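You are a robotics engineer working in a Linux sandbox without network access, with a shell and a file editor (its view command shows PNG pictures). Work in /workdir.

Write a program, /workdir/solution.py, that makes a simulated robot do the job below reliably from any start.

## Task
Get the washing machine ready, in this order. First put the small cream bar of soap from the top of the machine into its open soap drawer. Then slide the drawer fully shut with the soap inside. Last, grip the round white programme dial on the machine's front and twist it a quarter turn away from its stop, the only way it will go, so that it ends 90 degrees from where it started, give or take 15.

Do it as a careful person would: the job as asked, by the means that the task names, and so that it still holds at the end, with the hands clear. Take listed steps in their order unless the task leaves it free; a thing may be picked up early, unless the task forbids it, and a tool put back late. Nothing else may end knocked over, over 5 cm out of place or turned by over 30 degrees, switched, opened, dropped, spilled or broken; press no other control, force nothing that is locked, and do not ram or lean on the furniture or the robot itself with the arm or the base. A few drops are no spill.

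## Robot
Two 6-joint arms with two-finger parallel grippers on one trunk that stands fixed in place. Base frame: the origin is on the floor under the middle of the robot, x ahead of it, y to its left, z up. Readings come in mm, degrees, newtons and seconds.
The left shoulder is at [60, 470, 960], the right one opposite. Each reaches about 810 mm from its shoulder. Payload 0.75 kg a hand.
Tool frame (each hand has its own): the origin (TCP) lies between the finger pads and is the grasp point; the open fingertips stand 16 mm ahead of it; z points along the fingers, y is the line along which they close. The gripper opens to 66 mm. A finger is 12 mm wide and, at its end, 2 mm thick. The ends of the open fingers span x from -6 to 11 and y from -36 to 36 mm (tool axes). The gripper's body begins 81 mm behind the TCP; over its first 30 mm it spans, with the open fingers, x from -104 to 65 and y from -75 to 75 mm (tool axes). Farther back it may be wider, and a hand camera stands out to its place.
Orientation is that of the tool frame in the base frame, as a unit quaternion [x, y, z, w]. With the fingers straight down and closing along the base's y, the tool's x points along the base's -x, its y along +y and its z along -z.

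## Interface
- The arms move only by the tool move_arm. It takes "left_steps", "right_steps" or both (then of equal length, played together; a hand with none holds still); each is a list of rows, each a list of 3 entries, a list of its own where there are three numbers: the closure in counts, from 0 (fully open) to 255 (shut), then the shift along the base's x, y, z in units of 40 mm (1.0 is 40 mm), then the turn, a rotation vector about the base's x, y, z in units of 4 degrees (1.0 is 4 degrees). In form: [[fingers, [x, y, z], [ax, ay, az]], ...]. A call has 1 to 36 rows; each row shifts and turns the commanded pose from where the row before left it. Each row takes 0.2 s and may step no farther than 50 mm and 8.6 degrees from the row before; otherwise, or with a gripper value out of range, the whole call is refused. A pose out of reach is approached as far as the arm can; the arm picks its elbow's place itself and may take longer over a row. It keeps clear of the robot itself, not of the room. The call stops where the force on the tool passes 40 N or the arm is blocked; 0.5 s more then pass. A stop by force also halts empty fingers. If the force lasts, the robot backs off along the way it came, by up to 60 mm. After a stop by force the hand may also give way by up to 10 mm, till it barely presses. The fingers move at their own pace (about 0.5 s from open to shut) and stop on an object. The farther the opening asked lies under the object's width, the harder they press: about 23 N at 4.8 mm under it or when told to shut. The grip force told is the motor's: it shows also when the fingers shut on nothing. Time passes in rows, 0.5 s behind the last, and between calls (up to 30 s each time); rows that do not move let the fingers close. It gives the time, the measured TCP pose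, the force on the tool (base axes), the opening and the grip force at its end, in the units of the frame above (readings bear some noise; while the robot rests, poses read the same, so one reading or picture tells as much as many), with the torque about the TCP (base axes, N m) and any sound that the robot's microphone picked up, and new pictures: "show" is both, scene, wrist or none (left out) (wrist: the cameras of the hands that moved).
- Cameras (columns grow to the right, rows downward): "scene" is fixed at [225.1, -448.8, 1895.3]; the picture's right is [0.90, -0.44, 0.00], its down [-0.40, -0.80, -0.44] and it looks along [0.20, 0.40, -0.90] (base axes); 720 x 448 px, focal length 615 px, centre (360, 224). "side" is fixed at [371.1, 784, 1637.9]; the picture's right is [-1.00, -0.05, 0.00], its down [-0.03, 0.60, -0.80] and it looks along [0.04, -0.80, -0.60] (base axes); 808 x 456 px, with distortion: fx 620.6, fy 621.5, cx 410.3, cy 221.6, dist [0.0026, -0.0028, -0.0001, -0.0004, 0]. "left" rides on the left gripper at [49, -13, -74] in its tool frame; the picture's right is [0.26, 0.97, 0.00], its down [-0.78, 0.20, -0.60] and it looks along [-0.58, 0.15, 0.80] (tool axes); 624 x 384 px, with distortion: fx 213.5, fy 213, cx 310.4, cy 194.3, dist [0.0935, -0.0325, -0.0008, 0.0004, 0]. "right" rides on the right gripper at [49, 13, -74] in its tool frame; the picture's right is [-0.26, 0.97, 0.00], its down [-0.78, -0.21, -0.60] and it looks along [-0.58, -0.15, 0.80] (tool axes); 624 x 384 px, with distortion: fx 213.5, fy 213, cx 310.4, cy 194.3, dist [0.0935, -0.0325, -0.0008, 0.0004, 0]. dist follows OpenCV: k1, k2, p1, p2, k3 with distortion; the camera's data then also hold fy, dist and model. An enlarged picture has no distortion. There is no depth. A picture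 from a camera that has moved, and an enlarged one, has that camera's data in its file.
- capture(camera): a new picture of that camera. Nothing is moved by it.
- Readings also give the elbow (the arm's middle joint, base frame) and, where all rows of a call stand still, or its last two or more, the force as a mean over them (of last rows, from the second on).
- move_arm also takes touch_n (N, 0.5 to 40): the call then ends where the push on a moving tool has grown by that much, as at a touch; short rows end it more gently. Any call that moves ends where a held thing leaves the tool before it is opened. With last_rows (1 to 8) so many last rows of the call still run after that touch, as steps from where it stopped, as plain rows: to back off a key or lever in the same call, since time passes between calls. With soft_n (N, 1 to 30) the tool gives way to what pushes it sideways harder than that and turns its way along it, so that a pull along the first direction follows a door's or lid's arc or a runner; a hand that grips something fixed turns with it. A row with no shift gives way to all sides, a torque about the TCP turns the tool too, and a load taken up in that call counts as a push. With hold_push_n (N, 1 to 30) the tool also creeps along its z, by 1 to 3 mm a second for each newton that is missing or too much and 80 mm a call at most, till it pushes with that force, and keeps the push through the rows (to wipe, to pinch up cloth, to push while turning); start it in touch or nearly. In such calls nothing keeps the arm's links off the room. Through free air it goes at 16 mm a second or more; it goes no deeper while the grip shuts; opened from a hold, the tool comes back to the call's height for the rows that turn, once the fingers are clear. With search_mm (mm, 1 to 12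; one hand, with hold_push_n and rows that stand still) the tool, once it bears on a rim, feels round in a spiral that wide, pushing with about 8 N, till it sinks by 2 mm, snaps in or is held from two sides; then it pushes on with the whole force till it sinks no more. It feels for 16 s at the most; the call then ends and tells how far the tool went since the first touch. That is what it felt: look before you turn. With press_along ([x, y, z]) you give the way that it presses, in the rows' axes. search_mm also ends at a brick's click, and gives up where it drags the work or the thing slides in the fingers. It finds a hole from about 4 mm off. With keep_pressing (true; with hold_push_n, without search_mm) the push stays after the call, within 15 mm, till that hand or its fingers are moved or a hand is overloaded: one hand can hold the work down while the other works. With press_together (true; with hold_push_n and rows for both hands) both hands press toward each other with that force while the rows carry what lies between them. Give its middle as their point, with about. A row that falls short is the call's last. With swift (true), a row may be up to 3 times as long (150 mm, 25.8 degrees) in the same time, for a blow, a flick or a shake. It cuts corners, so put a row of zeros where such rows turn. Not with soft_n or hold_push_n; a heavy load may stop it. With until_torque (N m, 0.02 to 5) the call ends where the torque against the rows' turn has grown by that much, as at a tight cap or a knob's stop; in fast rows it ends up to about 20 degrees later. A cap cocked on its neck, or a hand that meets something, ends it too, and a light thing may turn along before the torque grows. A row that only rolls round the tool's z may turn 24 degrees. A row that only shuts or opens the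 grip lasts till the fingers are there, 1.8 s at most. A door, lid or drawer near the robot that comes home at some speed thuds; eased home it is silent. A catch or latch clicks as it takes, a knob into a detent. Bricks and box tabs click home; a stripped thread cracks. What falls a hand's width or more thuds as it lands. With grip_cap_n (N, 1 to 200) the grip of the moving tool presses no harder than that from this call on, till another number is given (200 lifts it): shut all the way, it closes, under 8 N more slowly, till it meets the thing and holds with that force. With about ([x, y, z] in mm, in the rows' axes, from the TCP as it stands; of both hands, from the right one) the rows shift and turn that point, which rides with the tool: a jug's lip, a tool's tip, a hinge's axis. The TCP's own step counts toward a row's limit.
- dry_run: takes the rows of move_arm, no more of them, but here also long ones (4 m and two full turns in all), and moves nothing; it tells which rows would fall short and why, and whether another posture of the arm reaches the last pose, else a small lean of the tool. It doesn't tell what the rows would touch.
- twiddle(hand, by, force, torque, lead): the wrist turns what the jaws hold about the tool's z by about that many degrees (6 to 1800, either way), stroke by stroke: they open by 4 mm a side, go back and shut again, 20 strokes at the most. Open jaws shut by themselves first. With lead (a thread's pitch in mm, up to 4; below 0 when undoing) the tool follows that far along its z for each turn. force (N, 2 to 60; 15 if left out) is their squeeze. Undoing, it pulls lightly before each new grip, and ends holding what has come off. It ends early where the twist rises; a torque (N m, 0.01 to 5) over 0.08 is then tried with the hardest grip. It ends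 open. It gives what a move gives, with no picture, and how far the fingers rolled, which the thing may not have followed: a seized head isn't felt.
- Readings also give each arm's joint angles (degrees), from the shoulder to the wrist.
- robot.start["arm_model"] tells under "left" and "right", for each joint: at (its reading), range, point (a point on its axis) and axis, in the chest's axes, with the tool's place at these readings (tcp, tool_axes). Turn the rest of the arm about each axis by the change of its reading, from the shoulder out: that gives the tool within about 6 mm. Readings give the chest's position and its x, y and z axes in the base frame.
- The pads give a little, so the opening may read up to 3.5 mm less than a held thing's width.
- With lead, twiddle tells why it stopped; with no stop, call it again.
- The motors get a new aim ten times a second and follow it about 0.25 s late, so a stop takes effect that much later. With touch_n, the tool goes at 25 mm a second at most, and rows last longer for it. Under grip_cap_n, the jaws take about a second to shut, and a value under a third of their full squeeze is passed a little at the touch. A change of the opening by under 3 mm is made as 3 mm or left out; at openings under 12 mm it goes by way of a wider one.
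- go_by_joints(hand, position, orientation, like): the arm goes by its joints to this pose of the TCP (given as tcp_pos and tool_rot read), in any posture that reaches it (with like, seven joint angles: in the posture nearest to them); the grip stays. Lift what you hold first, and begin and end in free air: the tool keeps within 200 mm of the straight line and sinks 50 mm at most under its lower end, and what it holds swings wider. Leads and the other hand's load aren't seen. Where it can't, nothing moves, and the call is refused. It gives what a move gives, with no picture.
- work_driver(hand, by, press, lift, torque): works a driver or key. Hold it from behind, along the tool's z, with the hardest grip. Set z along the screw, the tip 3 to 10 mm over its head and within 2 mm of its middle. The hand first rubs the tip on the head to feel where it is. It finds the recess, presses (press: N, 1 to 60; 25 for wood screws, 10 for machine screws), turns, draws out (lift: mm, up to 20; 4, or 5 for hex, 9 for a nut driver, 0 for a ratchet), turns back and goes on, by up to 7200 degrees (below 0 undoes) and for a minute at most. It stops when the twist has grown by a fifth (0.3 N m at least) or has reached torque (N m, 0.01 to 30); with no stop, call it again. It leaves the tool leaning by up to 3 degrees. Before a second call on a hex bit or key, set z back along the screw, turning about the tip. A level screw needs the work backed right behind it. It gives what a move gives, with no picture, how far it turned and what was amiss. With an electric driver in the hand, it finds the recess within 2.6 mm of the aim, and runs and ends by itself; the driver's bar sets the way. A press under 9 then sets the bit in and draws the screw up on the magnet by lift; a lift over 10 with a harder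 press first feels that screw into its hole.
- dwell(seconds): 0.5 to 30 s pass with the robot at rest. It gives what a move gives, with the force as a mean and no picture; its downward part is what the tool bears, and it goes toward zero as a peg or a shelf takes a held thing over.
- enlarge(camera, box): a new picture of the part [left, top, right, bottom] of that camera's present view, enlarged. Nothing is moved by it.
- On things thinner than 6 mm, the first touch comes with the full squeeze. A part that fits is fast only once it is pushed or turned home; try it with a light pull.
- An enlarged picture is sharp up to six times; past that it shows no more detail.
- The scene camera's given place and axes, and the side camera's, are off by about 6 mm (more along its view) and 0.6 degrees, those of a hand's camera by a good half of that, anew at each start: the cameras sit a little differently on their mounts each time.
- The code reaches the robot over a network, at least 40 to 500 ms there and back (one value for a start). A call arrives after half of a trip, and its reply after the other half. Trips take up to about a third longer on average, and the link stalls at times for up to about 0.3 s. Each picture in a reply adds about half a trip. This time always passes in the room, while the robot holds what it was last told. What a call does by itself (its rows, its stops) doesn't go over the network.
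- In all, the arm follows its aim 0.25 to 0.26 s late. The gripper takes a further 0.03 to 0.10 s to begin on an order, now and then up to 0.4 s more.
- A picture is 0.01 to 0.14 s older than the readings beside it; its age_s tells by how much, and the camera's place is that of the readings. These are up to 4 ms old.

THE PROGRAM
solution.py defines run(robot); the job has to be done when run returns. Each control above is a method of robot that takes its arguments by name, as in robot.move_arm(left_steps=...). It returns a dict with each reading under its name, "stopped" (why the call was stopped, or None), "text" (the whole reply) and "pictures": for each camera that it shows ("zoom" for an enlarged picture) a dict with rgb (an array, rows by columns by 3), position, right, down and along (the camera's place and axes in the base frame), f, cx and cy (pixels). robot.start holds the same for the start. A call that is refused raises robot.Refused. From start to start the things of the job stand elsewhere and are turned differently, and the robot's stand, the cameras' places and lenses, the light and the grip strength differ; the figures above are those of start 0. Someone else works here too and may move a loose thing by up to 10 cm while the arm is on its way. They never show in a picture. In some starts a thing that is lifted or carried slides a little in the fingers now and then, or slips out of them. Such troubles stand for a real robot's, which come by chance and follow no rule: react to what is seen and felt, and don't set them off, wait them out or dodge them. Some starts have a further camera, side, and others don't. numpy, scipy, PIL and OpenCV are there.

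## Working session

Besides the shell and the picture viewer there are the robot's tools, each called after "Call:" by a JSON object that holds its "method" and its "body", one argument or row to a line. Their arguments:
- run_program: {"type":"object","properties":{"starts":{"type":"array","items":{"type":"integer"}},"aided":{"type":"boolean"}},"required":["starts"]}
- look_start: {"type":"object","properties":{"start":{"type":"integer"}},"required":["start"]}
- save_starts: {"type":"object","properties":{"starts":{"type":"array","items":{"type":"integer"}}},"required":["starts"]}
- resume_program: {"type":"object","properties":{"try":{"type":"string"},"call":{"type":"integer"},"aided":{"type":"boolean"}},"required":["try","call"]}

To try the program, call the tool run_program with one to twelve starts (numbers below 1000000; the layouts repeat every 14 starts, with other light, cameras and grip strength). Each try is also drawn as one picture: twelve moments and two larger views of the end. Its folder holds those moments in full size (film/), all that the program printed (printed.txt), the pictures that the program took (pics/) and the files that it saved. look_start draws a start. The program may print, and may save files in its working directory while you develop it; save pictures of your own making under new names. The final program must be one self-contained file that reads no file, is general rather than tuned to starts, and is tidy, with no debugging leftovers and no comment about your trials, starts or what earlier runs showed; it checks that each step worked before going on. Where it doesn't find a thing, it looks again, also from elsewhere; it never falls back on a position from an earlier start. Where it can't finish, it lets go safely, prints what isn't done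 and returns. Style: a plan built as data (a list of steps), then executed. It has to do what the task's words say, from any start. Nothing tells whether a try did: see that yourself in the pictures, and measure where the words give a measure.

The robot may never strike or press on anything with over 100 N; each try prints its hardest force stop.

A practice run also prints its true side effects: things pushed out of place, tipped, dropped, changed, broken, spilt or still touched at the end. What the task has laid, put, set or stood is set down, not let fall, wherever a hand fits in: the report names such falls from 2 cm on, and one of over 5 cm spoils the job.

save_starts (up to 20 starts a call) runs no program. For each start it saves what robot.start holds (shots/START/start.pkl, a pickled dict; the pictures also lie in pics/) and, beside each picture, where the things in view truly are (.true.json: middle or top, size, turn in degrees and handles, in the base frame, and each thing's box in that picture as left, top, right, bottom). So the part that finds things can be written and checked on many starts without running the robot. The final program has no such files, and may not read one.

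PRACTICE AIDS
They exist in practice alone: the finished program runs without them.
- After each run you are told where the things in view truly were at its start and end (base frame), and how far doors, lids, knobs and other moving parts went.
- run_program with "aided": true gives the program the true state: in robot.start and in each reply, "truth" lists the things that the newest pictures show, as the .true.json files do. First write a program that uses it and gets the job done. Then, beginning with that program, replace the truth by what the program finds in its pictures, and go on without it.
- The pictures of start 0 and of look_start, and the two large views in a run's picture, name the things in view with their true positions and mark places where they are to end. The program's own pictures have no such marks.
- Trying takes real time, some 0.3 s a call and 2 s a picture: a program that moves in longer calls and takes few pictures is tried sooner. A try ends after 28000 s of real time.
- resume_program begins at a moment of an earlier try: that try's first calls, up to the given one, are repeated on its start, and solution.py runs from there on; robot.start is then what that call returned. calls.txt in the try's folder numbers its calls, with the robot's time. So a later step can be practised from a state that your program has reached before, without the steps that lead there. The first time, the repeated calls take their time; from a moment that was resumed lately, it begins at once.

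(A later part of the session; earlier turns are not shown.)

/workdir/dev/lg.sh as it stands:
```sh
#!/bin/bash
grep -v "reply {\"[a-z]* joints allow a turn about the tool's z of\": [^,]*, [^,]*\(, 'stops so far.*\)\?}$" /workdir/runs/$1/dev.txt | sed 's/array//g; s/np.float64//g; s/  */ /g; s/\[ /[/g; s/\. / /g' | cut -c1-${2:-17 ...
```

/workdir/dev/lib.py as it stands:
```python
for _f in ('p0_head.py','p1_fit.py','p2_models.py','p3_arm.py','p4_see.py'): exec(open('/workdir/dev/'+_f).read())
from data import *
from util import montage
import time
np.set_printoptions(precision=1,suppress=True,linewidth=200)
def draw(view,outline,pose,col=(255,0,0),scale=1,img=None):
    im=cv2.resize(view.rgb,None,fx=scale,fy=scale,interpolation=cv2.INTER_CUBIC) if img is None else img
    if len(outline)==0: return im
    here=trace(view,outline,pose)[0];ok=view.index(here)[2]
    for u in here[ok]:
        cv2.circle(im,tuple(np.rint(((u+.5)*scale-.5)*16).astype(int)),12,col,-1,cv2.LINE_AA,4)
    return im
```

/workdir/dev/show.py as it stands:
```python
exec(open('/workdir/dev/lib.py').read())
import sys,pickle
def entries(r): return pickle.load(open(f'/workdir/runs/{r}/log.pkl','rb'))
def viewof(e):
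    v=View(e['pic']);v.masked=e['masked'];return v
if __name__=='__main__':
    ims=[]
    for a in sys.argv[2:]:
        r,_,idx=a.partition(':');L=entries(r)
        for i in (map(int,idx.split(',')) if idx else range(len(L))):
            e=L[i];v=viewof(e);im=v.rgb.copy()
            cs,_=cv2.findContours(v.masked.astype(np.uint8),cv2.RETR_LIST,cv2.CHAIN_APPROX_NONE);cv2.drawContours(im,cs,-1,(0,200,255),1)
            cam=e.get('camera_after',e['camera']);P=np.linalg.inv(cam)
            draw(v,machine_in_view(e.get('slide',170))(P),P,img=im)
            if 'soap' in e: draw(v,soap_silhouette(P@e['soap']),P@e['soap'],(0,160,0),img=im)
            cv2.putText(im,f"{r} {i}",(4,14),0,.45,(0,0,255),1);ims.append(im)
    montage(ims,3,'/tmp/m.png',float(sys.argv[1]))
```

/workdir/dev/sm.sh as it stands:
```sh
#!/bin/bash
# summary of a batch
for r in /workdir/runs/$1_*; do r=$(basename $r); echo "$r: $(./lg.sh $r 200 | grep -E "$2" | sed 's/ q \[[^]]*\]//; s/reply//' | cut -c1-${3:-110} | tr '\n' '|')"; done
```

Call:
{"method": "run_program", "body": {
  "starts": [16,17,18,19,20,21,22,23,24,25,26,27],
  "aided": true
}}

```text
start 16: the program ran to its end; ended at 147 s after 62 calls; force stops 0; side effects: none; picture: runs/015_start16/film.png
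truly, at the start (base frame, mm): guest soap middle [661.0, -287.0, 860.0], turned 44.0 degrees; washing machine soap drawer middle [487.0, -35.0, 770.0], slid to 170.0 (shut 0.0, open 200.0); washing machine program dial middle [566.0, -215.0, 776.0], turned to 0.0 degrees (shut 0.0, open 315.0); washing powder cup middle [735.0, 5.0, 905.0], turned -90.0 degrees
truly, at the end (base frame, mm): guest soap middle [665.0, 8.0, 751.0], turned 0.0 degrees; washing machine soap drawer middle [657.0, -35.0, 770.0], slid to -0.0 (shut 0.0, open 200.0); washing machine program dial middle [566.0, -215.0, 776.0], turned to 89.6 degrees (shut 0.0, open 315.0); washing machine power button middle [574.0, -370.0, 760.0], slid to -0.0 (shut 0.0, open 2.0); washing machine start button middle [574.0, -475.0, 760.0], slid to -0.0 (shut 0.0, open 2.0); washing powder cup middle [735.0, 5.0, 905.0], turned -90.0 degrees
truly, parts that move: washing machine soap drawer slides from 0 (shut) to 200 (open) mm: 170 at the start, -0 to 170 on the way, -0 at the end; washing machine program dial turns from 0 (shut) to 315 (open) degrees: 0 at the start, 0 to 92.5 on the way, 89.6 at the end; washing machine power button slides from 0 (shut) to 2 (open) mm: -0 at the start, -0 to -0 on the way, -0 at the end; washing machine start button slides from 0 (shut) to 2 (open) mm: -0 at the start, -0 to -0 on the way, -0 at the end; washing machine door turns from 0 (shut) to 130 (open) degrees: 0 at the start, 0 to 0 on the way, 0 at the end
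The soap is in the drawer, the drawer is shut and the dial is turned.

start 17: the program ran to its end; ended at 146 s after 62 calls; force stops 0; side effects: none; picture: runs/015_start17/film.png
truly, at the start (base frame, mm): guest soap middle [636.0, -283.0, 860.0], turned 120.0 degrees; washing machine soap drawer middle [437.0, 15.0, 770.0], slid to 170.0 (shut 0.0, open 200.0); washing machine program dial middle [516.0, -165.0, 776.0], turned to 0.0 degrees (shut 0.0, open 315.0); washing powder cup middle [557.0, 10.0, 905.0], turned -90.0 degrees
truly, at the end (base frame, mm): guest soap middle [623.0, 60.0, 751.0], turned 2.0 degrees; washing machine soap drawer middle [607.0, 15.0, 770.0], slid to -0.0 (shut 0.0, open 200.0); washing machine program dial middle [516.0, -165.0, 776.0], turned to 89.5 degrees (shut 0.0, open 315.0); washing machine power button middle [524.0, -320.0, 760.0], slid to -0.0 (shut 0.0, open 2.0); washing powder cup middle [557.0, 10.0, 905.0], turned -90.0 degrees; washing machine start button middle [524.0, -425.0, 760.0], slid to -0.0 (shut 0.0, open 2.0)
truly, parts that move: washing machine soap drawer slides from 0 (shut) to 200 (open) mm: 170 at the start, -0 to 173.2 on the way, -0 at the end; washing machine program dial turns from 0 (shut) to 315 (open) degrees: 0 at the start, 0 to 92.8 on the way, 89.5 at the end; washing machine power button slides from 0 (shut) to 2 (open) mm: -0 at the start, -0 to -0 on the way, -0 at the end; washing machine start button slides from 0 (shut) to 2 (open) mm: -0 at the start, -0 to -0 on the way, -0 at the end; washing machine door turns from 0 (shut) to 130 (open) degrees: 0 at the start, 0 to 0 on the way, 0 at the end
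The soap is in the drawer, the drawer is shut and the dial is turned.

start 18: the program ran to its end; ended at 156 s after 64 calls; force stops 0; side effects: none; picture: runs/015_start18/film.png
truly, at the start (base frame, mm): guest soap middle [590.0, -266.0, 860.0], turned 169.0 degrees; washing machine soap drawer middle [387.0, 15.0, 770.0], slid to 170.0 (shut 0.0, open 200.0); washing machine program dial middle [466.0, -165.0, 776.0], turned to 0.0 degrees (shut 0.0, open 315.0); washing powder cup middle [525.0, 10.0, 905.0], turned -90.0 degrees; washing machine power button middle [474.0, -320.0, 760.0], slid to -0.0 (shut 0.0, open 2.0)
truly, at the end (base frame, mm): guest soap middle [567.0, 58.0, 751.0], turned -4.0 degrees; washing machine soap drawer middle [557.0, 15.0, 770.0], slid to -0.0 (shut 0.0, open 200.0); washing machine program dial middle [466.0, -165.0, 776.0], turned to 90.2 degrees (shut 0.0, open 315.0); washing machine power button middle [474.0, -320.0, 760.0], slid to -0.0 (shut 0.0, open 2.0); washing powder cup middle [525.0, 10.0, 905.0], turned -90.0 degrees; washing machine start button middle [474.0, -425.0, 760.0], slid to -0.0 (shut 0.0, open 2.0)
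truly, parts that move: washing machine soap drawer slides from 0 (shut) to 200 (open) mm: 170 at the start, -0 to 170 on the way, -0 at the end; washing machine program dial turns from 0 (shut) to 315 (open) degrees: 0 at the start, 0 to 91.4 on the way, 90.2 at the end; washing machine power button slides from 0 (shut) to 2 (open) mm: -0 at the start, -0 to -0 on the way, -0 at the end; washing machine start button slides from 0 (shut) to 2 (open) mm: -0 at the start, -0 to -0 on the way, -0 at the end; washing machine door turns from 0 (shut) to 130 (open) degrees: 0 at the start, 0 to 0 on the way, 0 at the end
The soap is in the drawer, the drawer is shut and the dial is turned.

start 19: the program ran to its end; ended at 141 s after 62 calls; force stops 0; side effects: none; picture: runs/015_start19/film.png
truly, at the start (base frame, mm): guest soap middle [644.0, -184.0, 860.0], turned -34.0 degrees; washing machine soap drawer middle [387.0, 16.0, 770.0], slid to 170.0 (shut 0.0, open 200.0); washing machine program dial middle [466.0, -165.0, 776.0], turned to 0.0 degrees (shut 0.0, open 315.0); washing powder cup middle [635.0, 72.0, 905.0], turned -90.0 degrees
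truly, at the end (base frame, mm): guest soap middle [568.0, 58.0, 751.0], turned 179.0 degrees; washing machine soap drawer middle [556.0, 16.0, 770.0], slid to 0.8 (shut 0.0, open 200.0); washing machine program dial middle [466.0, -165.0, 776.0], turned to 89.5 degrees (shut 0.0, open 315.0); washing machine power button middle [474.0, -320.0, 760.0], slid to -0.0 (shut 0.0, open 2.0); washing machine start button middle [474.0, -425.0, 760.0], slid to -0.0 (shut 0.0, open 2.0); washing powder cup middle [635.0, 72.0, 905.0], turned -90.0 degrees
truly, parts that move: washing machine soap drawer slides from 0 (shut) to 200 (open) mm: 170 at the start, 0.8 to 170 on the way, 0.8 at the end; washing machine program dial turns from 0 (shut) to 315 (open) degrees: 0 at the start, 0 to 92.7 on the way, 89.5 at the end; washing machine power button slides from 0 (shut) to 2 (open) mm: -0 at the start, -0 to -0 on the way, -0 at the end; washing machine start button slides from 0 (shut) to 2 (open) mm: -0 at the start, -0 to -0 on the way, -0 at the end; washing machine door turns from 0 (shut) to 130 (open) degrees: 0 at the start, 0 to 0 on the way, 0 at the end
The soap is in the drawer, the drawer is shut and the dial is turned.

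start 20: the program ran to its end; ended at 133 s after 62 calls; force stops 0; side effects: none; picture: runs/015_start20/film.png
truly, at the start (base frame, mm): guest soap middle [571.0, -103.0, 860.0], turned -56.0 degrees; washing machine soap drawer middle [387.0, 16.0, 770.0], slid to 170.0 (shut 0.0, open 200.0); washing machine program dial middle [466.0, -165.0, 776.0], turned to 0.0 degrees (shut 0.0, open 315.0); washing powder cup middle [529.0, 10.0, 905.0], turned -90.0 degrees; washing machine power button middle [474.0, -320.0, 760.0], slid to -0.0 (shut 0.0, open 2.0)
truly, at the end (base frame, mm): guest soap middle [566.0, 61.0, 751.0], turned 178.0 degrees; washing machine soap drawer middle [557.0, 16.0, 770.0], slid to -0.0 (shut 0.0, open 200.0); washing machine program dial middle [466.0, -165.0, 776.0], turned to 90.1 degrees (shut 0.0, open 315.0); washing machine power button middle [474.0, -320.0, 760.0], slid to -0.0 (shut 0.0, open 2.0); washing powder cup middle [529.0, 10.0, 905.0], turned -90.0 degrees; washing machine start button middle [474.0, -425.0, 760.0], slid to -0.0 (shut 0.0, open 2.0)
truly, parts that move: washing machine soap drawer slides from 0 (shut) to 200 (open) mm: 170 at the start, -0 to 170 on the way, -0 at the end; washing machine program dial turns from 0 (shut) to 315 (open) degrees: 0 at the start, 0 to 91.4 on the way, 90.1 at the end; washing machine power button slides from 0 (shut) to 2 (open) mm: -0 at the start, -0 to -0 on the way, -0 at the end; washing machine start button slides from 0 (shut) to 2 (open) mm: -0 at the start, -0 to -0 on the way, -0 at the end; washing machine door turns from 0 (shut) to 130 (open) degrees: 0 at the start, 0 to 0 on the way, 0 at the end
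The soap is in the drawer, the drawer is shut and the dial is turned.

start 21: the program ran to its end; ended at 180 s after 85 calls; force stops 0; side effects: none; picture: runs/015_start21/film.png
truly, at the start (base frame, mm): guest soap middle [705.0, -247.0, 860.0], turned -81.0 degrees; washing machine soap drawer middle [437.0, 15.0, 770.0], slid to 170.0 (shut 0.0, open 200.0); washing machine program dial middle [516.0, -165.0, 776.0], turned to 0.0 degrees (shut 0.0, open 315.0); washing machine power button middle [524.0, -320.0, 760.0], slid to -0.0 (shut 0.0, open 2.0); washing machine start button middle [524.0, -425.0, 760.0], slid to -0.0 (shut 0.0, open 2.0); washing powder cup middle [685.0, 78.0, 905.0], turned -90.0 degrees
truly, at the end (base frame, mm): guest soap middle [618.0, 59.0, 751.0], turned -178.0 degrees; washing machine soap drawer middle [607.0, 15.0, 770.0], slid to 0.2 (shut 0.0, open 200.0); washing machine program dial middle [516.0, -165.0, 776.0], turned to 89.5 degrees (shut 0.0, open 315.0); washing machine power button middle [524.0, -320.0, 760.0], slid to -0.0 (shut 0.0, open 2.0); washing machine start button middle [524.0, -425.0, 760.0], slid to -0.0 (shut 0.0, open 2.0); washing powder cup middle [685.0, 78.0, 905.0], turned -90.0 degrees
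truly, parts that move: washing machine soap drawer slides from 0 (shut) to 200 (open) mm: 170 at the start, 0.2 to 170 on the way, 0.2 at the end; washing machine program dial turns from 0 (shut) to 315 (open) degrees: 0 at the start, 0 to 92.7 on the way, 89.5 at the end; washing machine power button slides from 0 (shut) to 2 (open) mm: -0 at the start, -0 to -0 on the way, -0 at the end; washing machine start button slides from 0 (shut) to 2 (open) mm: -0 at the start, -0 to -0 on the way, -0 at the end; washing machine door turns from 0 (shut) to 130 (open) degrees: 0 at the start, 0 to 0 on the way, 0 at the end
put the soap into the drawer: the soap slipped out of the fingers
The soap is in the drawer, the drawer is shut and the dial is turned.

start 22: the program ran to its end; ended at 156 s after 67 calls; force stops 0; side effects: none; picture: runs/015_start22/film.png
truly, at the start (base frame, mm): guest soap middle [623.0, -332.0, 860.0], turned -16.0 degrees; washing machine soap drawer middle [387.0, 15.0, 770.0], slid to 170.0 (shut 0.0, open 200.0); washing machine program dial middle [466.0, -165.0, 776.0], turned to 0.0 degrees (shut 0.0, open 315.0); washing machine power button middle [474.0, -320.0, 760.0], slid to -0.0 (shut 0.0, open 2.0); washing machine start button middle [474.0, -425.0, 760.0], slid to -0.0 (shut 0.0, open 2.0); washing powder cup middle [635.0, -63.0, 905.0], turned -90.0 degrees; fabric softener bottle middle [855.0, -350.0, 975.0], turned -90.0 degrees
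truly, at the end (base frame, mm): guest soap middle [566.0, 58.0, 751.0], turned -177.0 degrees; washing machine soap drawer middle [557.0, 15.0, 770.0], slid to -0.0 (shut 0.0, open 200.0); washing machine program dial middle [466.0, -165.0, 776.0], turned to 89.3 degrees (shut 0.0, open 315.0); washing machine power button middle [474.0, -320.0, 760.0], slid to -0.0 (shut 0.0, open 2.0); washing powder cup middle [635.0, -63.0, 905.0], turned -90.0 degrees; washing machine start button middle [474.0, -425.0, 760.0], slid to -0.0 (shut 0.0, open 2.0)
truly, parts that move: washing machine soap drawer slides from 0 (shut) to 200 (open) mm: 170 at the start, -0 to 170 on the way, -0 at the end; washing machine program dial turns from 0 (shut) to 315 (open) degrees: 0 at the start, 0 to 93.4 on the way, 89.3 at the end; washing machine power button slides from 0 (shut) to 2 (open) mm: -0 at the start, -0 to -0 on the way, -0 at the end; washing machine start button slides from 0 (shut) to 2 (open) mm: -0 at the start, -0 to -0 on the way, -0 at the end; washing machine door turns from 0 (shut) to 130 (open) degrees: 0 at the start, 0 to 0 on the way, 0 at the end
The soap is in the drawer, the drawer is shut and the dial is turned.

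start 23: the program ran to its end; ended at 145 s after 62 calls; force stops 0; side effects: none; picture: runs/015_start23/film.png
truly, at the start (base frame, mm): guest soap middle [643.0, -168.0, 860.0], turned 143.0 degrees; washing machine soap drawer middle [437.0, 15.0, 770.0], slid to 170.0 (shut 0.0, open 200.0); washing machine program dial middle [516.0, -165.0, 776.0], turned to 0.0 degrees (shut 0.0, open 315.0); washing machine power button middle [524.0, -320.0, 760.0], slid to -0.0 (shut 0.0, open 2.0); washing powder cup middle [685.0, -59.0, 905.0], turned -90.0 degrees
truly, at the end (base frame, mm): guest soap middle [619.0, 61.0, 751.0], turned 0.0 degrees; washing machine soap drawer middle [607.0, 15.0, 770.0], slid to -0.0 (shut 0.0, open 200.0); washing machine program dial middle [516.0, -165.0, 776.0], turned to 90.0 degrees (shut 0.0, open 315.0); washing machine power button middle [524.0, -320.0, 760.0], slid to -0.0 (shut 0.0, open 2.0); washing powder cup middle [685.0, -59.0, 905.0], turned -90.0 degrees; washing machine start button middle [524.0, -425.0, 760.0], slid to -0.0 (shut 0.0, open 2.0)
truly, parts that move: washing machine soap drawer slides from 0 (shut) to 200 (open) mm: 170 at the start, -0 to 170.7 on the way, -0 at the end; washing machine program dial turns from 0 (shut) to 315 (open) degrees: 0 at the start, 0 to 90 on the way, 90 at the end; washing machine power button slides from 0 (shut) to 2 (open) mm: -0 at the start, -0 to -0 on the way, -0 at the end; washing machine start button slides from 0 (shut) to 2 (open) mm: -0 at the start, -0 to -0 on the way, -0 at the end; washing machine door turns from 0 (shut) to 130 (open) degrees: 0 at the start, 0 to 0 on the way, 0 at the end
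The soap is in the drawer, the drawer is shut and the dial is turned.

start 24: the program ran to its end; ended at 156 s after 62 calls; force stops 0; side effects: none; picture: runs/015_start24/film.png
truly, at the start (base frame, mm): guest soap middle [612.0, -296.0, 860.0], turned 39.0 degrees; washing machine soap drawer middle [437.0, 15.0, 770.0], slid to 170.0 (shut 0.0, open 200.0); washing machine program dial middle [516.0, -165.0, 776.0], turned to 0.0 degrees (shut 0.0, open 315.0); washing powder cup middle [556.0, 10.0, 905.0], turned -90.0 degrees
truly, at the end (base frame, mm): guest soap middle [614.0, 61.0, 751.0], turned -3.0 degrees; washing machine soap drawer middle [607.0, 15.0, 770.0], slid to -0.0 (shut 0.0, open 200.0); washing machine program dial middle [516.0, -165.0, 776.0], turned to 90.5 degrees (shut 0.0, open 315.0); washing machine power button middle [524.0, -320.0, 760.0], slid to -0.0 (shut 0.0, open 2.0); washing powder cup middle [556.0, 10.0, 905.0], turned -90.0 degrees; washing machine start button middle [524.0, -425.0, 760.0], slid to -0.0 (shut 0.0, open 2.0)
truly, parts that move: washing machine soap drawer slides from 0 (shut) to 200 (open) mm: 170 at the start, -0 to 170 on the way, -0 at the end; washing machine program dial turns from 0 (shut) to 315 (open) degrees: 0 at the start, 0 to 90.5 on the way, 90.5 at the end; washing machine power button slides from 0 (shut) to 2 (open) mm: -0 at the start, -0 to -0 on the way, -0 at the end; washing machine start button slides from 0 (shut) to 2 (open) mm: -0 at the start, -0 to -0 on the way, -0 at the end; washing machine door turns from 0 (shut) to 130 (open) degrees: 0 at the start, 0 to 0 on the way, 0 at the end
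The soap is in the drawer, the drawer is shut and the dial is turned.

start 25: the program ran to its end; ended at 177 s after 75 calls; force stops 0; side effects: none; picture: runs/015_start25/film.png
truly, at the start (base frame, mm): guest soap middle [609.0, -338.0, 860.0], turned 165.0 degrees; washing machine soap drawer middle [387.0, -34.0, 770.0], slid to 170.0 (shut 0.0, open 200.0); washing machine program dial middle [466.0, -215.0, 776.0], turned to 0.0 degrees (shut 0.0, open 315.0); washing machine power button middle [474.0, -370.0, 760.0], slid to -0.0 (shut 0.0, open 2.0); washing powder cup middle [635.0, -122.0, 905.0], turned -90.0 degrees; washing machine start button middle [474.0, -475.0, 760.0], slid to -0.0 (shut 0.0, open 2.0)
truly, at the end (base frame, mm): guest soap middle [568.0, 8.0, 751.0], turned -4.0 degrees; washing machine soap drawer middle [557.0, -34.0, 770.0], slid to -0.0 (shut 0.0, open 200.0); washing machine program dial middle [466.0, -215.0, 776.0], turned to 89.4 degrees (shut 0.0, open 315.0); washing machine power button middle [474.0, -370.0, 760.0], slid to -0.0 (shut 0.0, open 2.0); washing machine start button middle [474.0, -475.0, 760.0], slid to -0.0 (shut 0.0, open 2.0); washing powder cup middle [635.0, -122.0, 905.0], turned -90.0 degrees
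truly, parts that move: washing machine soap drawer slides from 0 (shut) to 200 (open) mm: 170 at the start, -0 to 170.5 on the way, -0 at the end; washing machine program dial turns from 0 (shut) to 315 (open) degrees: 0 at the start, 0 to 93.1 on the way, 89.4 at the end; washing machine power button slides from 0 (shut) to 2 (open) mm: -0 at the start, -0 to -0 on the way, -0 at the end; washing machine start button slides from 0 (shut) to 2 (open) mm: -0 at the start, -0 to -0 on the way, -0 at the end; washing machine door turns from 0 (shut) to 130 (open) degrees: 0 at the start, 0 to 0 on the way, 0 at the end
take the soap: the soap is no longer seen where it lay
The soap is in the drawer, the drawer is shut and the dial is turned.

start 26: the program ran to its end; ended at 141 s after 63 calls; force stops 0; side effects: none; picture: runs/015_start26/film.png
truly, at the start (base frame, mm): guest soap middle [619.0, -231.0, 860.0], turned 90.0 degrees; washing machine soap drawer middle [437.0, -35.0, 770.0], slid to 170.0 (shut 0.0, open 200.0); washing machine program dial middle [516.0, -215.0, 776.0], turned to 0.0 degrees (shut 0.0, open 315.0); washing machine power button middle [524.0, -370.0, 760.0], slid to -0.0 (shut 0.0, open 2.0); washing machine start button middle [524.0, -475.0, 760.0], slid to -0.0 (shut 0.0, open 2.0); washing powder cup middle [685.0, -7.0, 905.0], turned -90.0 degrees
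truly, at the end (base frame, mm): guest soap middle [618.0, 9.0, 751.0], turned 3.0 degrees; washing machine soap drawer middle [607.0, -35.0, 770.0], slid to -0.0 (shut 0.0, open 200.0); washing machine program dial middle [516.0, -215.0, 776.0], turned to 89.9 degrees (shut 0.0, open 315.0); washing machine power button middle [524.0, -370.0, 760.0], slid to -0.0 (shut 0.0, open 2.0); washing machine start button middle [524.0, -475.0, 760.0], slid to -0.0 (shut 0.0, open 2.0); washing powder cup middle [685.0, -7.0, 905.0], turned -90.0 degrees
truly, parts that move: washing machine soap drawer slides from 0 (shut) to 200 (open) mm: 170 at the start, -0 to 170 on the way, -0 at the end; washing machine program dial turns from 0 (shut) to 315 (open) degrees: 0 at the start, 0 to 91.7 on the way, 89.9 at the end; washing machine power button slides from 0 (shut) to 2 (open) mm: -0 at the start, -0 to -0 on the way, -0 at the end; washing machine start button slides from 0 (shut) to 2 (open) mm: -0 at the start, -0 to -0 on the way, -0 at the end; washing machine door turns from 0 (shut) to 130 (open) degrees: 0 at the start, 0 to 0 on the way, 0 at the end
The soap is in the drawer, the drawer is shut and the dial is turned.

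start 27: the program ran to its end; ended at 160 s after 64 calls; force stops 0; side effects: none; picture: runs/015_start27/film.png
truly, at the start (base frame, mm): guest soap middle [614.0, -126.0, 860.0], turned 158.0 degrees; washing machine soap drawer middle [437.0, 15.0, 770.0], slid to 170.0 (shut 0.0, open 200.0); washing machine program dial middle [516.0, -165.0, 776.0], turned to 0.0 degrees (shut 0.0, open 315.0); washing powder cup middle [584.0, 10.0, 905.0], turned -90.0 degrees; washing machine power button middle [524.0, -320.0, 760.0], slid to -0.0 (shut 0.0, open 2.0)
truly, at the end (base frame, mm): guest soap middle [621.0, 58.0, 751.0], turned 0.0 degrees; washing machine soap drawer middle [607.0, 15.0, 770.0], slid to -0.0 (shut 0.0, open 200.0); washing machine program dial middle [516.0, -165.0, 776.0], turned to 89.3 degrees (shut 0.0, open 315.0); washing machine power button middle [524.0, -320.0, 760.0], slid to -0.0 (shut 0.0, open 2.0); washing powder cup middle [584.0, 10.0, 905.0], turned -90.0 degrees; washing machine start button middle [524.0, -425.0, 760.0], slid to -0.0 (shut 0.0, open 2.0)
truly, parts that move: washing machine soap drawer slides from 0 (shut) to 200 (open) mm: 170 at the start, -0 to 172.7 on the way, -0 at the end; washing machine program dial turns from 0 (shut) to 315 (open) degrees: 0 at the start, 0 to 90.5 on the way, 89.3 at the end; washing machine power button slides from 0 (shut) to 2 (open) mm: -0 at the start, -0 to -0 on the way, -0 at the end; washing machine start button slides from 0 (shut) to 2 (open) mm: -0 at the start, -0 to -0 on the way, -0 at the end; washing machine door turns from 0 (shut) to 130 (open) degrees: 0 at the start, 0 to 0 on the way, 0 at the end
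The soap is in the drawer, the drawer is shut and the dial is turned.
```

```bash
cd /workdir/dev && ./sm.sh 015 "^ press|heard': 'click'" 70; ./lg.sh 015_start21 200 | grep -v "^look" | sed -n '/ grip /,/shut the/p' | cut -c1-150 | head -24; ./lg.sh 015_start22 | grep -v "^look\|^ drive" | head -30
```

```text
015_start16:   {'heard': 'click'}| press 8.0 tcp [547.8 -67 797.8] F [-25 -17.8 12.3] t 95.2|
015_start17:  press 8.0 tcp [498.1 -18.5 800.3] F [-12 -13.3 5.8] t 92.3|  {'heard': 'click'}| press 8.0 tcp [509.2 -18.1 801.6] F [-17.1 -16.5 9.2] t 94.2|
015_start18:  press 8.0 tcp [455 -23.6 805.8] F [-9.6 -11.9 5.6] t 105.1|  {'heard': 'click'}| press 8.0 tcp [459.3 -22.5 804.9] F [-13.8 -12.7 7.7] t 107.0|
015_start19:  press 8.0 tcp [447.1 -15.2 803.6] F [-11.4 -15.9 6.2] t 91.8|  {'heard': 'click'}| press 8.0 tcp [460.3 -15.3 803.9] F [-10.8 -15.8 6.6] t 93.7|
015_start20:   {'heard': 'click'}| press 8.0 tcp [455.2 -19.8 808.8] F [-11.8 -15.5 7.8] t 88.7|
015_start21:  press 8.0 tcp [506 -34.1 798.4] F [-11.3 -11.7 5.6] t 133.2|  {'heard': 'click'}| press 8.0 tcp [519.5 -35 798.8] F [-11.2 -12.2 8.2] t 135.0|
015_start22:  press 8.0 tcp [453.5 -31.3 803 ] F [-10.2 -12.1 6.4] t 100.5| press 8.0 tcp [466.9 -31.6 803.1] F [-10.3 -12.1 6.5] t 102.4|  {'heard': 'click'}| press 8.0 tcp [469.5 -29.2 802.8] F [-11.3 -6.5 8 ] t 104.2|
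015_start23:  press 8.0 tcp [508.8 -26.6 800.9] F [-12.5 -12.2 6.6] t 94.8|  {'heard': 'click'}| press 8.0 tcp [515.4 -27.1 800.4] F [-20.2 -15.9 9.8] t 96.6|
015_start24:  press 8.0 tcp [502.9 -20.4 804.6] F [-12.3 -12.6 7 ] t 102.0|  {'heard': 'click'}| press 8.0 tcp [514.5 -20.6 805.3] F [-12.6 -13.9 7.8] t 104.0|
015_start25:  press 8.0 tcp [454.9 -79.1 802.1] F [-11.2 -11.3 6.4] t 125.0|  {'heard': 'click'}| press 8.0 tcp [466.6 -78.5 802.3] F [-13.7 -15.4 7.1] t 126.9|
015_start26:  press 8.0 tcp [507.5 -75.3 799.2] F [-12.2 -13.3 6.6] t 88.6|  {'heard': 'click'}| press 8.0 tcp [513.6 -75.2 799.4] F [-20.8 -16.5 10 ] t 90.4|
015_start27:  press 8.0 tcp [505.7 -26.2 801.2] F [-13.1 -15.7 7.2] t 104.6|  {'heard': 'click'}| press 8.0 tcp [514.5 -24.1 800.4] F [-22.6 -20.9 10.2] t 106.5|
 grip [-0.1 0 18 ] ang 47.9 gap 47.0 32.7
 drive [151.3 -84 903.1] err [-2.2 1.8 -1.5] 0.5 deg q [22 42 65 -15 35 22.] F [21 8 -4.] st 543 t 41.2 
== put the soap into the drawer
 reply {'stopped in row 6 (right hand)': 'the held thing left the tool; the commanded pose is now the measured one'}
 drive [60 -5 912.] err [1.9 -0.6 5.2] 0.3 deg q [30 36 70 -3 45 7.] F [-6 -3 -2.] st 525 t 43.4 stopped in row 6 (right hand): the held thing left th
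PRINT put the soap into the drawer: the soap slipped out of the fingers
== FAILED put the soap into the drawer
== back off
 drive [42.7 -14.6 986.4] err [0.4 0.4 -2.7] 0.6 deg q [30 29 69 -3 54 7.] F [0 -0 -7.] st 529 t 47.8 
== take the soap
 drive [-84.7 215 900 ] err [-2 -0.8 -3.2] 3.4 deg q [49 50 47 14 60 133.] F [-18 -20 -1.] st 568 t 54.0 
 locate True [3.1 0.5 3.7 2.1 -1.2 -1.2] sup 0.82 n 175
 find_slide ((170.0), (0.5248983743799492))
 drawer True 170.0 true 170.0 (([112., -38., 860.]), 15.0, 0)
 cream 0
 drive [-84.7 165 900 ] err [1 -3.2 6.4] 0.7 deg q [46 37 70 17 48 124.] F [16 18 -2.] st 530 t 57.4 
 locate True [4.5 0.2 3.1 1.8 -1 -1.3] sup 0.86 n 178
 find_slide ((170.0), (0.52835544700842))
 drawer True 170.0 true 170.0 (([112., -38., 860.]), 15.0, 0)
 cream 0
 drive [-60 -30 1020.] err [-4.2 7.4 -3.1] 4.3 deg q [36 17 77 -3 73 18.] F [10 7 -2.] st 515 t 63.2 
 locate True [1.9 2.2 1.7 1.4 -1 -0.6] sup 0.90 n 278
 spot (([115.8, -36.6]), (15.3), ([1 , 0 , -0.3])) lastfit 0.91 n 78 true (([112., -38., 860.]), 15.0, 0)
 touch take pitch 36 skew 0 d 643 rel -10 st 518 room 189
== find the washing machine
 find_slide ((171.0), (0.6196202724672099))
 obstacles [[158.0, 103.0, 39.0]]
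== see what stands on it
 locate True [5.9 0.6 0.3 -0.1 -1.6 -0.9] sup 0.90 n 253
 obstacles [[161.0, 103.0, 39.0], [365.0, -193.0, 52.0]]
== take the soap
 locate True [2.2 -0.3 -0.4 0 -2.9 -0.8] sup 0.82 n 251
 spot None lastfit 0.46 n 56 true (([147., -167., 860.]), 74.0, 0)
 spot (([146.7, -167 ]), (73.2), ([0., 0., 0.])) lastfit 0.24 n 90 true (([147., -167., 860.]), 74.0, 0)
 touch take pitch 36 skew 0 d 584 rel 60 st 542 room 114
 spot (([146.2, -159.7]), (74.6), ([-3.6, 0 , 2.1])) lastfit 0.95 n 74 true (([147., -167., 860.]), 74.0, 0)
 touch take pitch 36 skew 0 d 585 rel 60 st 539 room 112
 spot (([146 , -160.6]), (74.8), ([0.7, -0.3, 0.1])) lastfit 0.96 n 69 true (([147., -167., 860.]), 74.0, 0)
 spot (([146.2, -161.5]), (74.3), ([0.2, -0.1, 0 ])) lastfit 0.86 n 60 true (([147., -167., 860.]), 74.0, 0)
 grip [-5.1 0 17.6] ang 54.2 gap 47.0 33.0
== put the soap into the drawer
 hold [-5.3 0.3 19.7] sup 0.92 ang 55.2 soap est [64.3 12.4 922.5] true (([68., 11., 928.]), 59.0, 66)
 hold [-5.3 0.3 19.7] sup 0.58 ang 55.2 soap est [-82.4 211.4 894.7] true (([-79., 211., 899.]), 89.0, 68)
 locate True [3.9 -1.3 -0.9 -0.1 -1.4 -0.8] sup 0.84 n 143
 hold [-5.3 0.3 19.7] sup 0.56 ang 55.2 soap est [-81.9 221.8 876.2] true (([-81., 223., 878.]), 89.0, 68)
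 locate True [3.7 -1.5 -1.1 -0.1 -1.6 -0.8] sup 0.78 n 138
 hold [-14.8 0 21.6] sup 0.83 ang 45.4 soap est [-81.9 212.4 810.9] true (([-82., 222., 820.]), -90.0, 62)
 locate True [3.9 -1.3 -0.8 0.2 -1.6 -0.7] sup 0.76 n 116
 locate True [5.8 -1.3 -0.8 0 -1.3 -1 ] sup 0.81 n 167
 find_slide ((169.0), (0.5154700216110273))
 drawer True 169.0 true 170.0 (([-80., 223., 751.]), -87.0, 0)
 cream 1695
== shut the drawer
 locate True [6.8 2 -0.4 0.3 -1.8 -0.6] sup 0.76 n 267
```

```bash
cd /workdir/dev && python3 show.py 0.7 015_start22:1,5,6,7,8,9; ./sm.sh 015 "^ hold" 48; ./sm.sh 014 "^ hold" 48
```

```text
015_start16:  hold [-3.2 -0 18.3] sup 0.59 ang 47.6 soap est | hold [-3.2 -0 18.3] sup 0.40 ang 47.6 soap est | hold [-3.2 -0 18.3] sup 0.50 ang 47.6 soap est | hold [-3.2 -0 18.3] sup 0.57 ang 47.6 soap est |
015_start17:  hold [-3.5 0.3 19.4] sup 0.93 ang 54.1 soap est| hold [-3.5 0.3 19.4] sup 0.59 ang 54.1 soap est| hold [-3.5 0.3 19.4] sup 0.56 ang 54.1 soap est| hold [-3.1 0.3 18.8] sup 0.91 ang 53.8 soap est|
015_start18:  hold [-7.1 0.6 17.8] sup 0.90 ang 53.8 soap est| hold [-8.3 0.1 20.3] sup 0.78 ang 55.7 soap est| hold [-6.7 -0.1 19.4] sup 0.73 ang 56.1 soap es| hold [-6.3 0.1 18.7] sup 0.89 ang 55.8 soap est|
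015_start19:  hold [-8.2 0.4 19 ] sup 0.89 ang 54.4 soap est | hold [-7.3 0.1 19.5] sup 0.60 ang 55.8 soap est| hold [-8.9 0.4 20.1] sup 0.71 ang 54.6 soap est| hold [-8.6 0.1 20.6] sup 0.90 ang 55.5 soap est|
015_start20:  hold [-3.5 0.6 19.9] sup 0.87 ang 55.0 soap est| hold [-8.1 0.1 27.8] sup 0.83 ang 52.6 soap est| hold [-7.5 0.2 29 ] sup 0.81 ang 55.1 soap est | hold [-7.8 0.1 28.6] sup 0.77 ang 54.5 soap est|
015_start21:  hold [-8 0.3 19.1] sup 0.90 ang 56.1 soap est [| hold [-6 0.2 18.2] sup 0.65 ang 58.4 soap est [| hold [-6.4 0.2 17.8] sup 0.73 ang 56.4 soap est| hold [-6.7 0.2 16.7] sup 0.94 ang 54.8 soap est|
015_start22:  hold [-5.3 0.3 19.7] sup 0.92 ang 55.2 soap est| hold [-5.3 0.3 19.7] sup 0.58 ang 55.2 soap est| hold [-5.3 0.3 19.7] sup 0.56 ang 55.2 soap est| hold [-14.8 0 21.6] sup 0.83 ang 45.4 soap est |
015_start23:  hold [-6.1 0.3 18.6] sup 0.92 ang 51.7 soap est| hold [-6.1 0.4 17.1] sup 0.64 ang 51.5 soap est| hold [-5.7 0.5 17.7] sup 0.75 ang 51.3 soap est| hold [-5.4 0.5 17.7] sup 0.90 ang 51.7 soap est|
015_start24:  hold [1.2 -0.1 23.9] sup 0.91 ang 43.3 soap est| hold [0.4 0.2 26.3] sup 0.63 ang 46.5 soap est | hold [0.4 0.2 26.3] sup 0.55 ang 46.5 soap est | hold [-0.3 0.1 25.2] sup 0.81 ang 44.7 soap est|
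015_start25:  hold [-4.7 -0 19.6] sup 0.58 ang 54.0 soap est | hold [-4.7 -0 19.6] sup 0.46 ang 54.0 soap est | hold [-4.7 -0 19.6] sup 0.47 ang 54.0 soap est | hold [-4.7 -0 19.6] sup 0.55 ang 54.0 soap est |
015_start26:  hold [-5.9 0.4 20.9] sup 0.90 ang 55.8 soap est| hold [-5.9 0.4 20.9] sup 0.54 ang 55.8 soap est| hold [-5.9 0.4 20.9] sup 0.59 ang 55.8 soap est| hold [-5.5 0.4 20.3] sup 0.90 ang 55.7 soap est|
015_start27:  hold [-1.7 0.6 17 ] sup 0.96 ang 48.4 soap est | hold [-1.3 0.8 16.4] sup 0.80 ang 48.2 soap est| hold [-0.1 0.6 17.7] sup 0.68 ang 51.3 soap est| hold [-1 0.8 16.6] sup 0.93 ang 48.9 soap est [|
014_start10:  hold [-3.1 -0.1 20.4] sup 0.66 ang 51.2 soap es| hold [-3.5 -0.1 20.1] sup 0.65 ang 51.8 soap es| hold [-3.5 -0.1 20.1] sup 0.46 ang 51.8 soap es| hold [-2.8 0.3 20.3] sup 0.90 ang 51.2 soap est|
014_start11:  hold [-4 0.3 16.1] sup 0.82 ang 53.0 soap est [| hold [-3.9 0.4 15.8] sup 0.95 ang 53.5 soap est| hold [-3.9 0.4 15.8] sup 0.58 ang 53.5 soap est| hold [-3.7 0.5 15.5] sup 0.92 ang 53.0 soap est|
014_start12:  hold [-3.2 0.1 18.9] sup 0.83 ang 54.1 soap est| hold [-3 0.3 18.6] sup 0.96 ang 53.9 soap est [| hold [-1.9 0.1 20.4] sup 0.70 ang 57.5 soap est| hold [-3 0.2 18.4] sup 0.90 ang 54.2 soap est [|
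014_start13:  hold [-3.7 0.1 17.1] sup 0.82 ang 46.3 soap est| hold [-5.9 0.3 21.1] sup 0.94 ang 44.8 soap est| hold [-5.9 0.3 21.3] sup 0.83 ang 44.6 soap est| hold [-4.9 0.2 21.9] sup 0.75 ang 46.6 soap est|
014_start15:  hold [-3.8 -0.2 18.4] sup 0.86 ang 52.5 soap es| hold [-9 -0.1 27.6] sup 0.89 ang 49.7 soap est | hold [-7.8 -0.1 29.3] sup 0.72 ang 52.5 soap es| hold [-9.9 0 30.4] sup 0.88 ang 50.9 soap est [|
014_start2:  hold [0.5 -0 23 ] sup 0.26 ang 47.9 soap est [4| hold [0.5 -0 23 ] sup 0.34 ang 47.9 soap est [-| hold [0.5 -0 23 ] sup 0.26 ang 47.9 soap est [-| hold [0.5 -0 23 ] sup 0.31 ang 47.9 soap est [-|
014_start4:  hold [-5 0.6 22.9] sup 0.89 ang 54.8 soap est [| hold [-4 0.5 20.5] sup 0.94 ang 53.7 soap est [| hold [-4 0.5 20.5] sup 0.60 ang 53.7 soap est [| hold [-6.2 0.8 25.5] sup 0.86 ang 53.5 soap est|
014_start7:  hold [-6 -0.1 18.5] sup 0.91 ang 54.7 soap est | hold [-5.7 -0 18.3] sup 0.98 ang 54.4 soap est | hold [-6.3 -0 22 ] sup 0.61 ang 55.6 soap est [| hold [-8 0.2 23 ] sup 0.85 ang 54.3 soap est [-|
```

View /tmp/m.png

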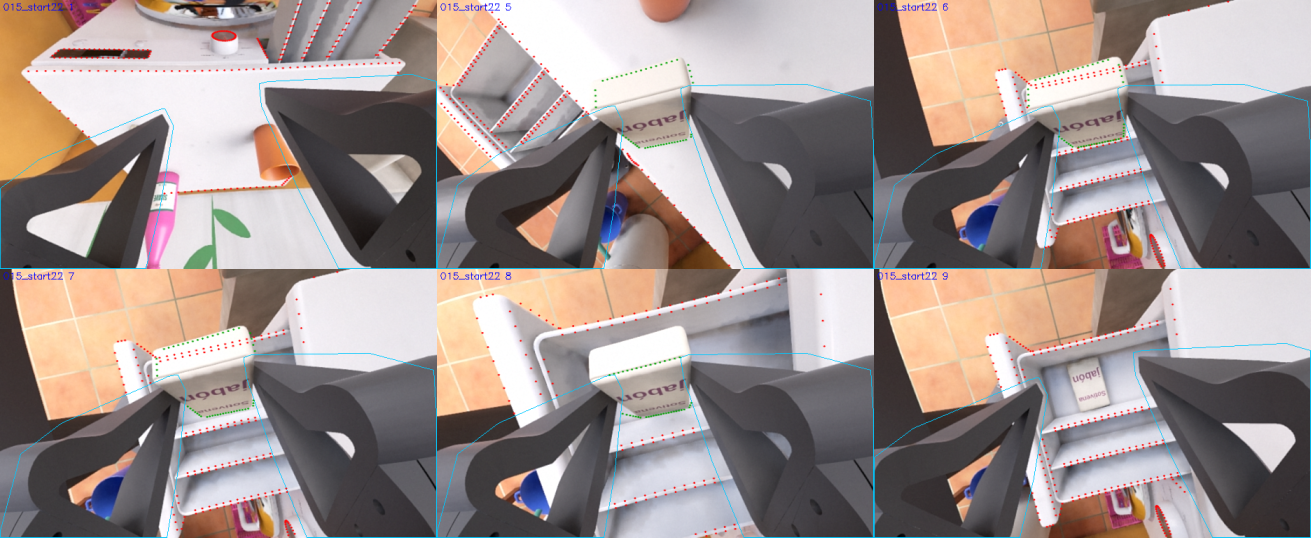

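```bash
cd /workdir/dev && for r in 014_start2 015_start16 015_start25; do grep "^look" ../runs/$r/dev.txt | grep see_hold | cut -d' ' -f2 | tr '\n' ','; echo; ./lg.sh $r | grep "^ hold\|^ grip"; done; python3 show.py 0.7 014_start2:$(grep "^look" ../runs/014_start2/dev.txt | grep see_hold | cut -d' ' -f2 | sed -n '1p;2p;4p' | paste -sd,) 015_start16:5,6,8 015_start25:$(grep "^look" ../runs/015_start25/dev.txt | grep see_hold | cut -d' ' -f2 | sed -n '1p;2p;4p' | paste -sd,)
```

```text
5,6,7,8,
 grip [0.5 -0 23 ] ang 47.9 gap 48.4 33.0
 hold [0.5 -0 23 ] sup 0.26 ang 47.9 soap est [49.6 25.6 923.3] true (([50., 26., 931.]), 69.0, 73)
 hold [0.5 -0 23 ] sup 0.34 ang 47.9 soap est [-71.1 142.6 896.5] true (([-70., 141., 904.]), -82.0, 74)
 hold [0.5 -0 23 ] sup 0.26 ang 47.9 soap est [-81.2 228 875.9] true (([-80., 228., 876.]), -82.0, 73)
 hold [0.5 -0 23 ] sup 0.31 ang 47.9 soap est [-81.2 227.2 819.3] true (([-81., 228., 818.]), -83.0, 67)
5,6,7,8,
 grip [-3.2 -0 18.3] ang 47.6 gap 47.8 32.7
 hold [-3.2 -0 18.3] sup 0.59 ang 47.6 soap est [64.4 15.3 924.8] true (([65., 17., 933.]), 65.0, 74)
 hold [-3.2 -0 18.3] sup 0.40 ang 47.6 soap est [-83.3 215.5 896 ] true (([-83., 214., 904.]), -85.0, 74)
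 hold [-3.2 -0 18.3] sup 0.50 ang 47.6 soap est [-82.2 219.7 873.1] true (([-80., 221., 873.]), -86.0, 73)
 hold [-3.2 -0 18.3] sup 0.57 ang 47.6 soap est [-79 222.6 821 ] true (([-77., 223., 820.]), -87.0, 68)
8,9,10,11,
 grip [-4.7 -0 19.6] ang 54.0 gap 47.8 26.9
 hold [-4.7 -0 19.6] sup 0.58 ang 54.0 soap est [64.2 14.4 922.2] true (([58., 20., 925.]), 57.0, 67)
 hold [-4.7 -0 19.6] sup 0.46 ang 54.0 soap est [-83.1 211 894.4] true (([-92., 217., 899.]), 87.0, 70)
 hold [-4.7 -0 19.6] sup 0.47 ang 54.0 soap est [-80.2 221.3 877.1] true (([-79., 221., 876.]), 86.0, 68)
 hold [-4.7 -0 19.6] sup 0.55 ang 54.0 soap est [-81.9 222.3 817.8] true (([-80., 222., 818.]), 86.0, 63)
```

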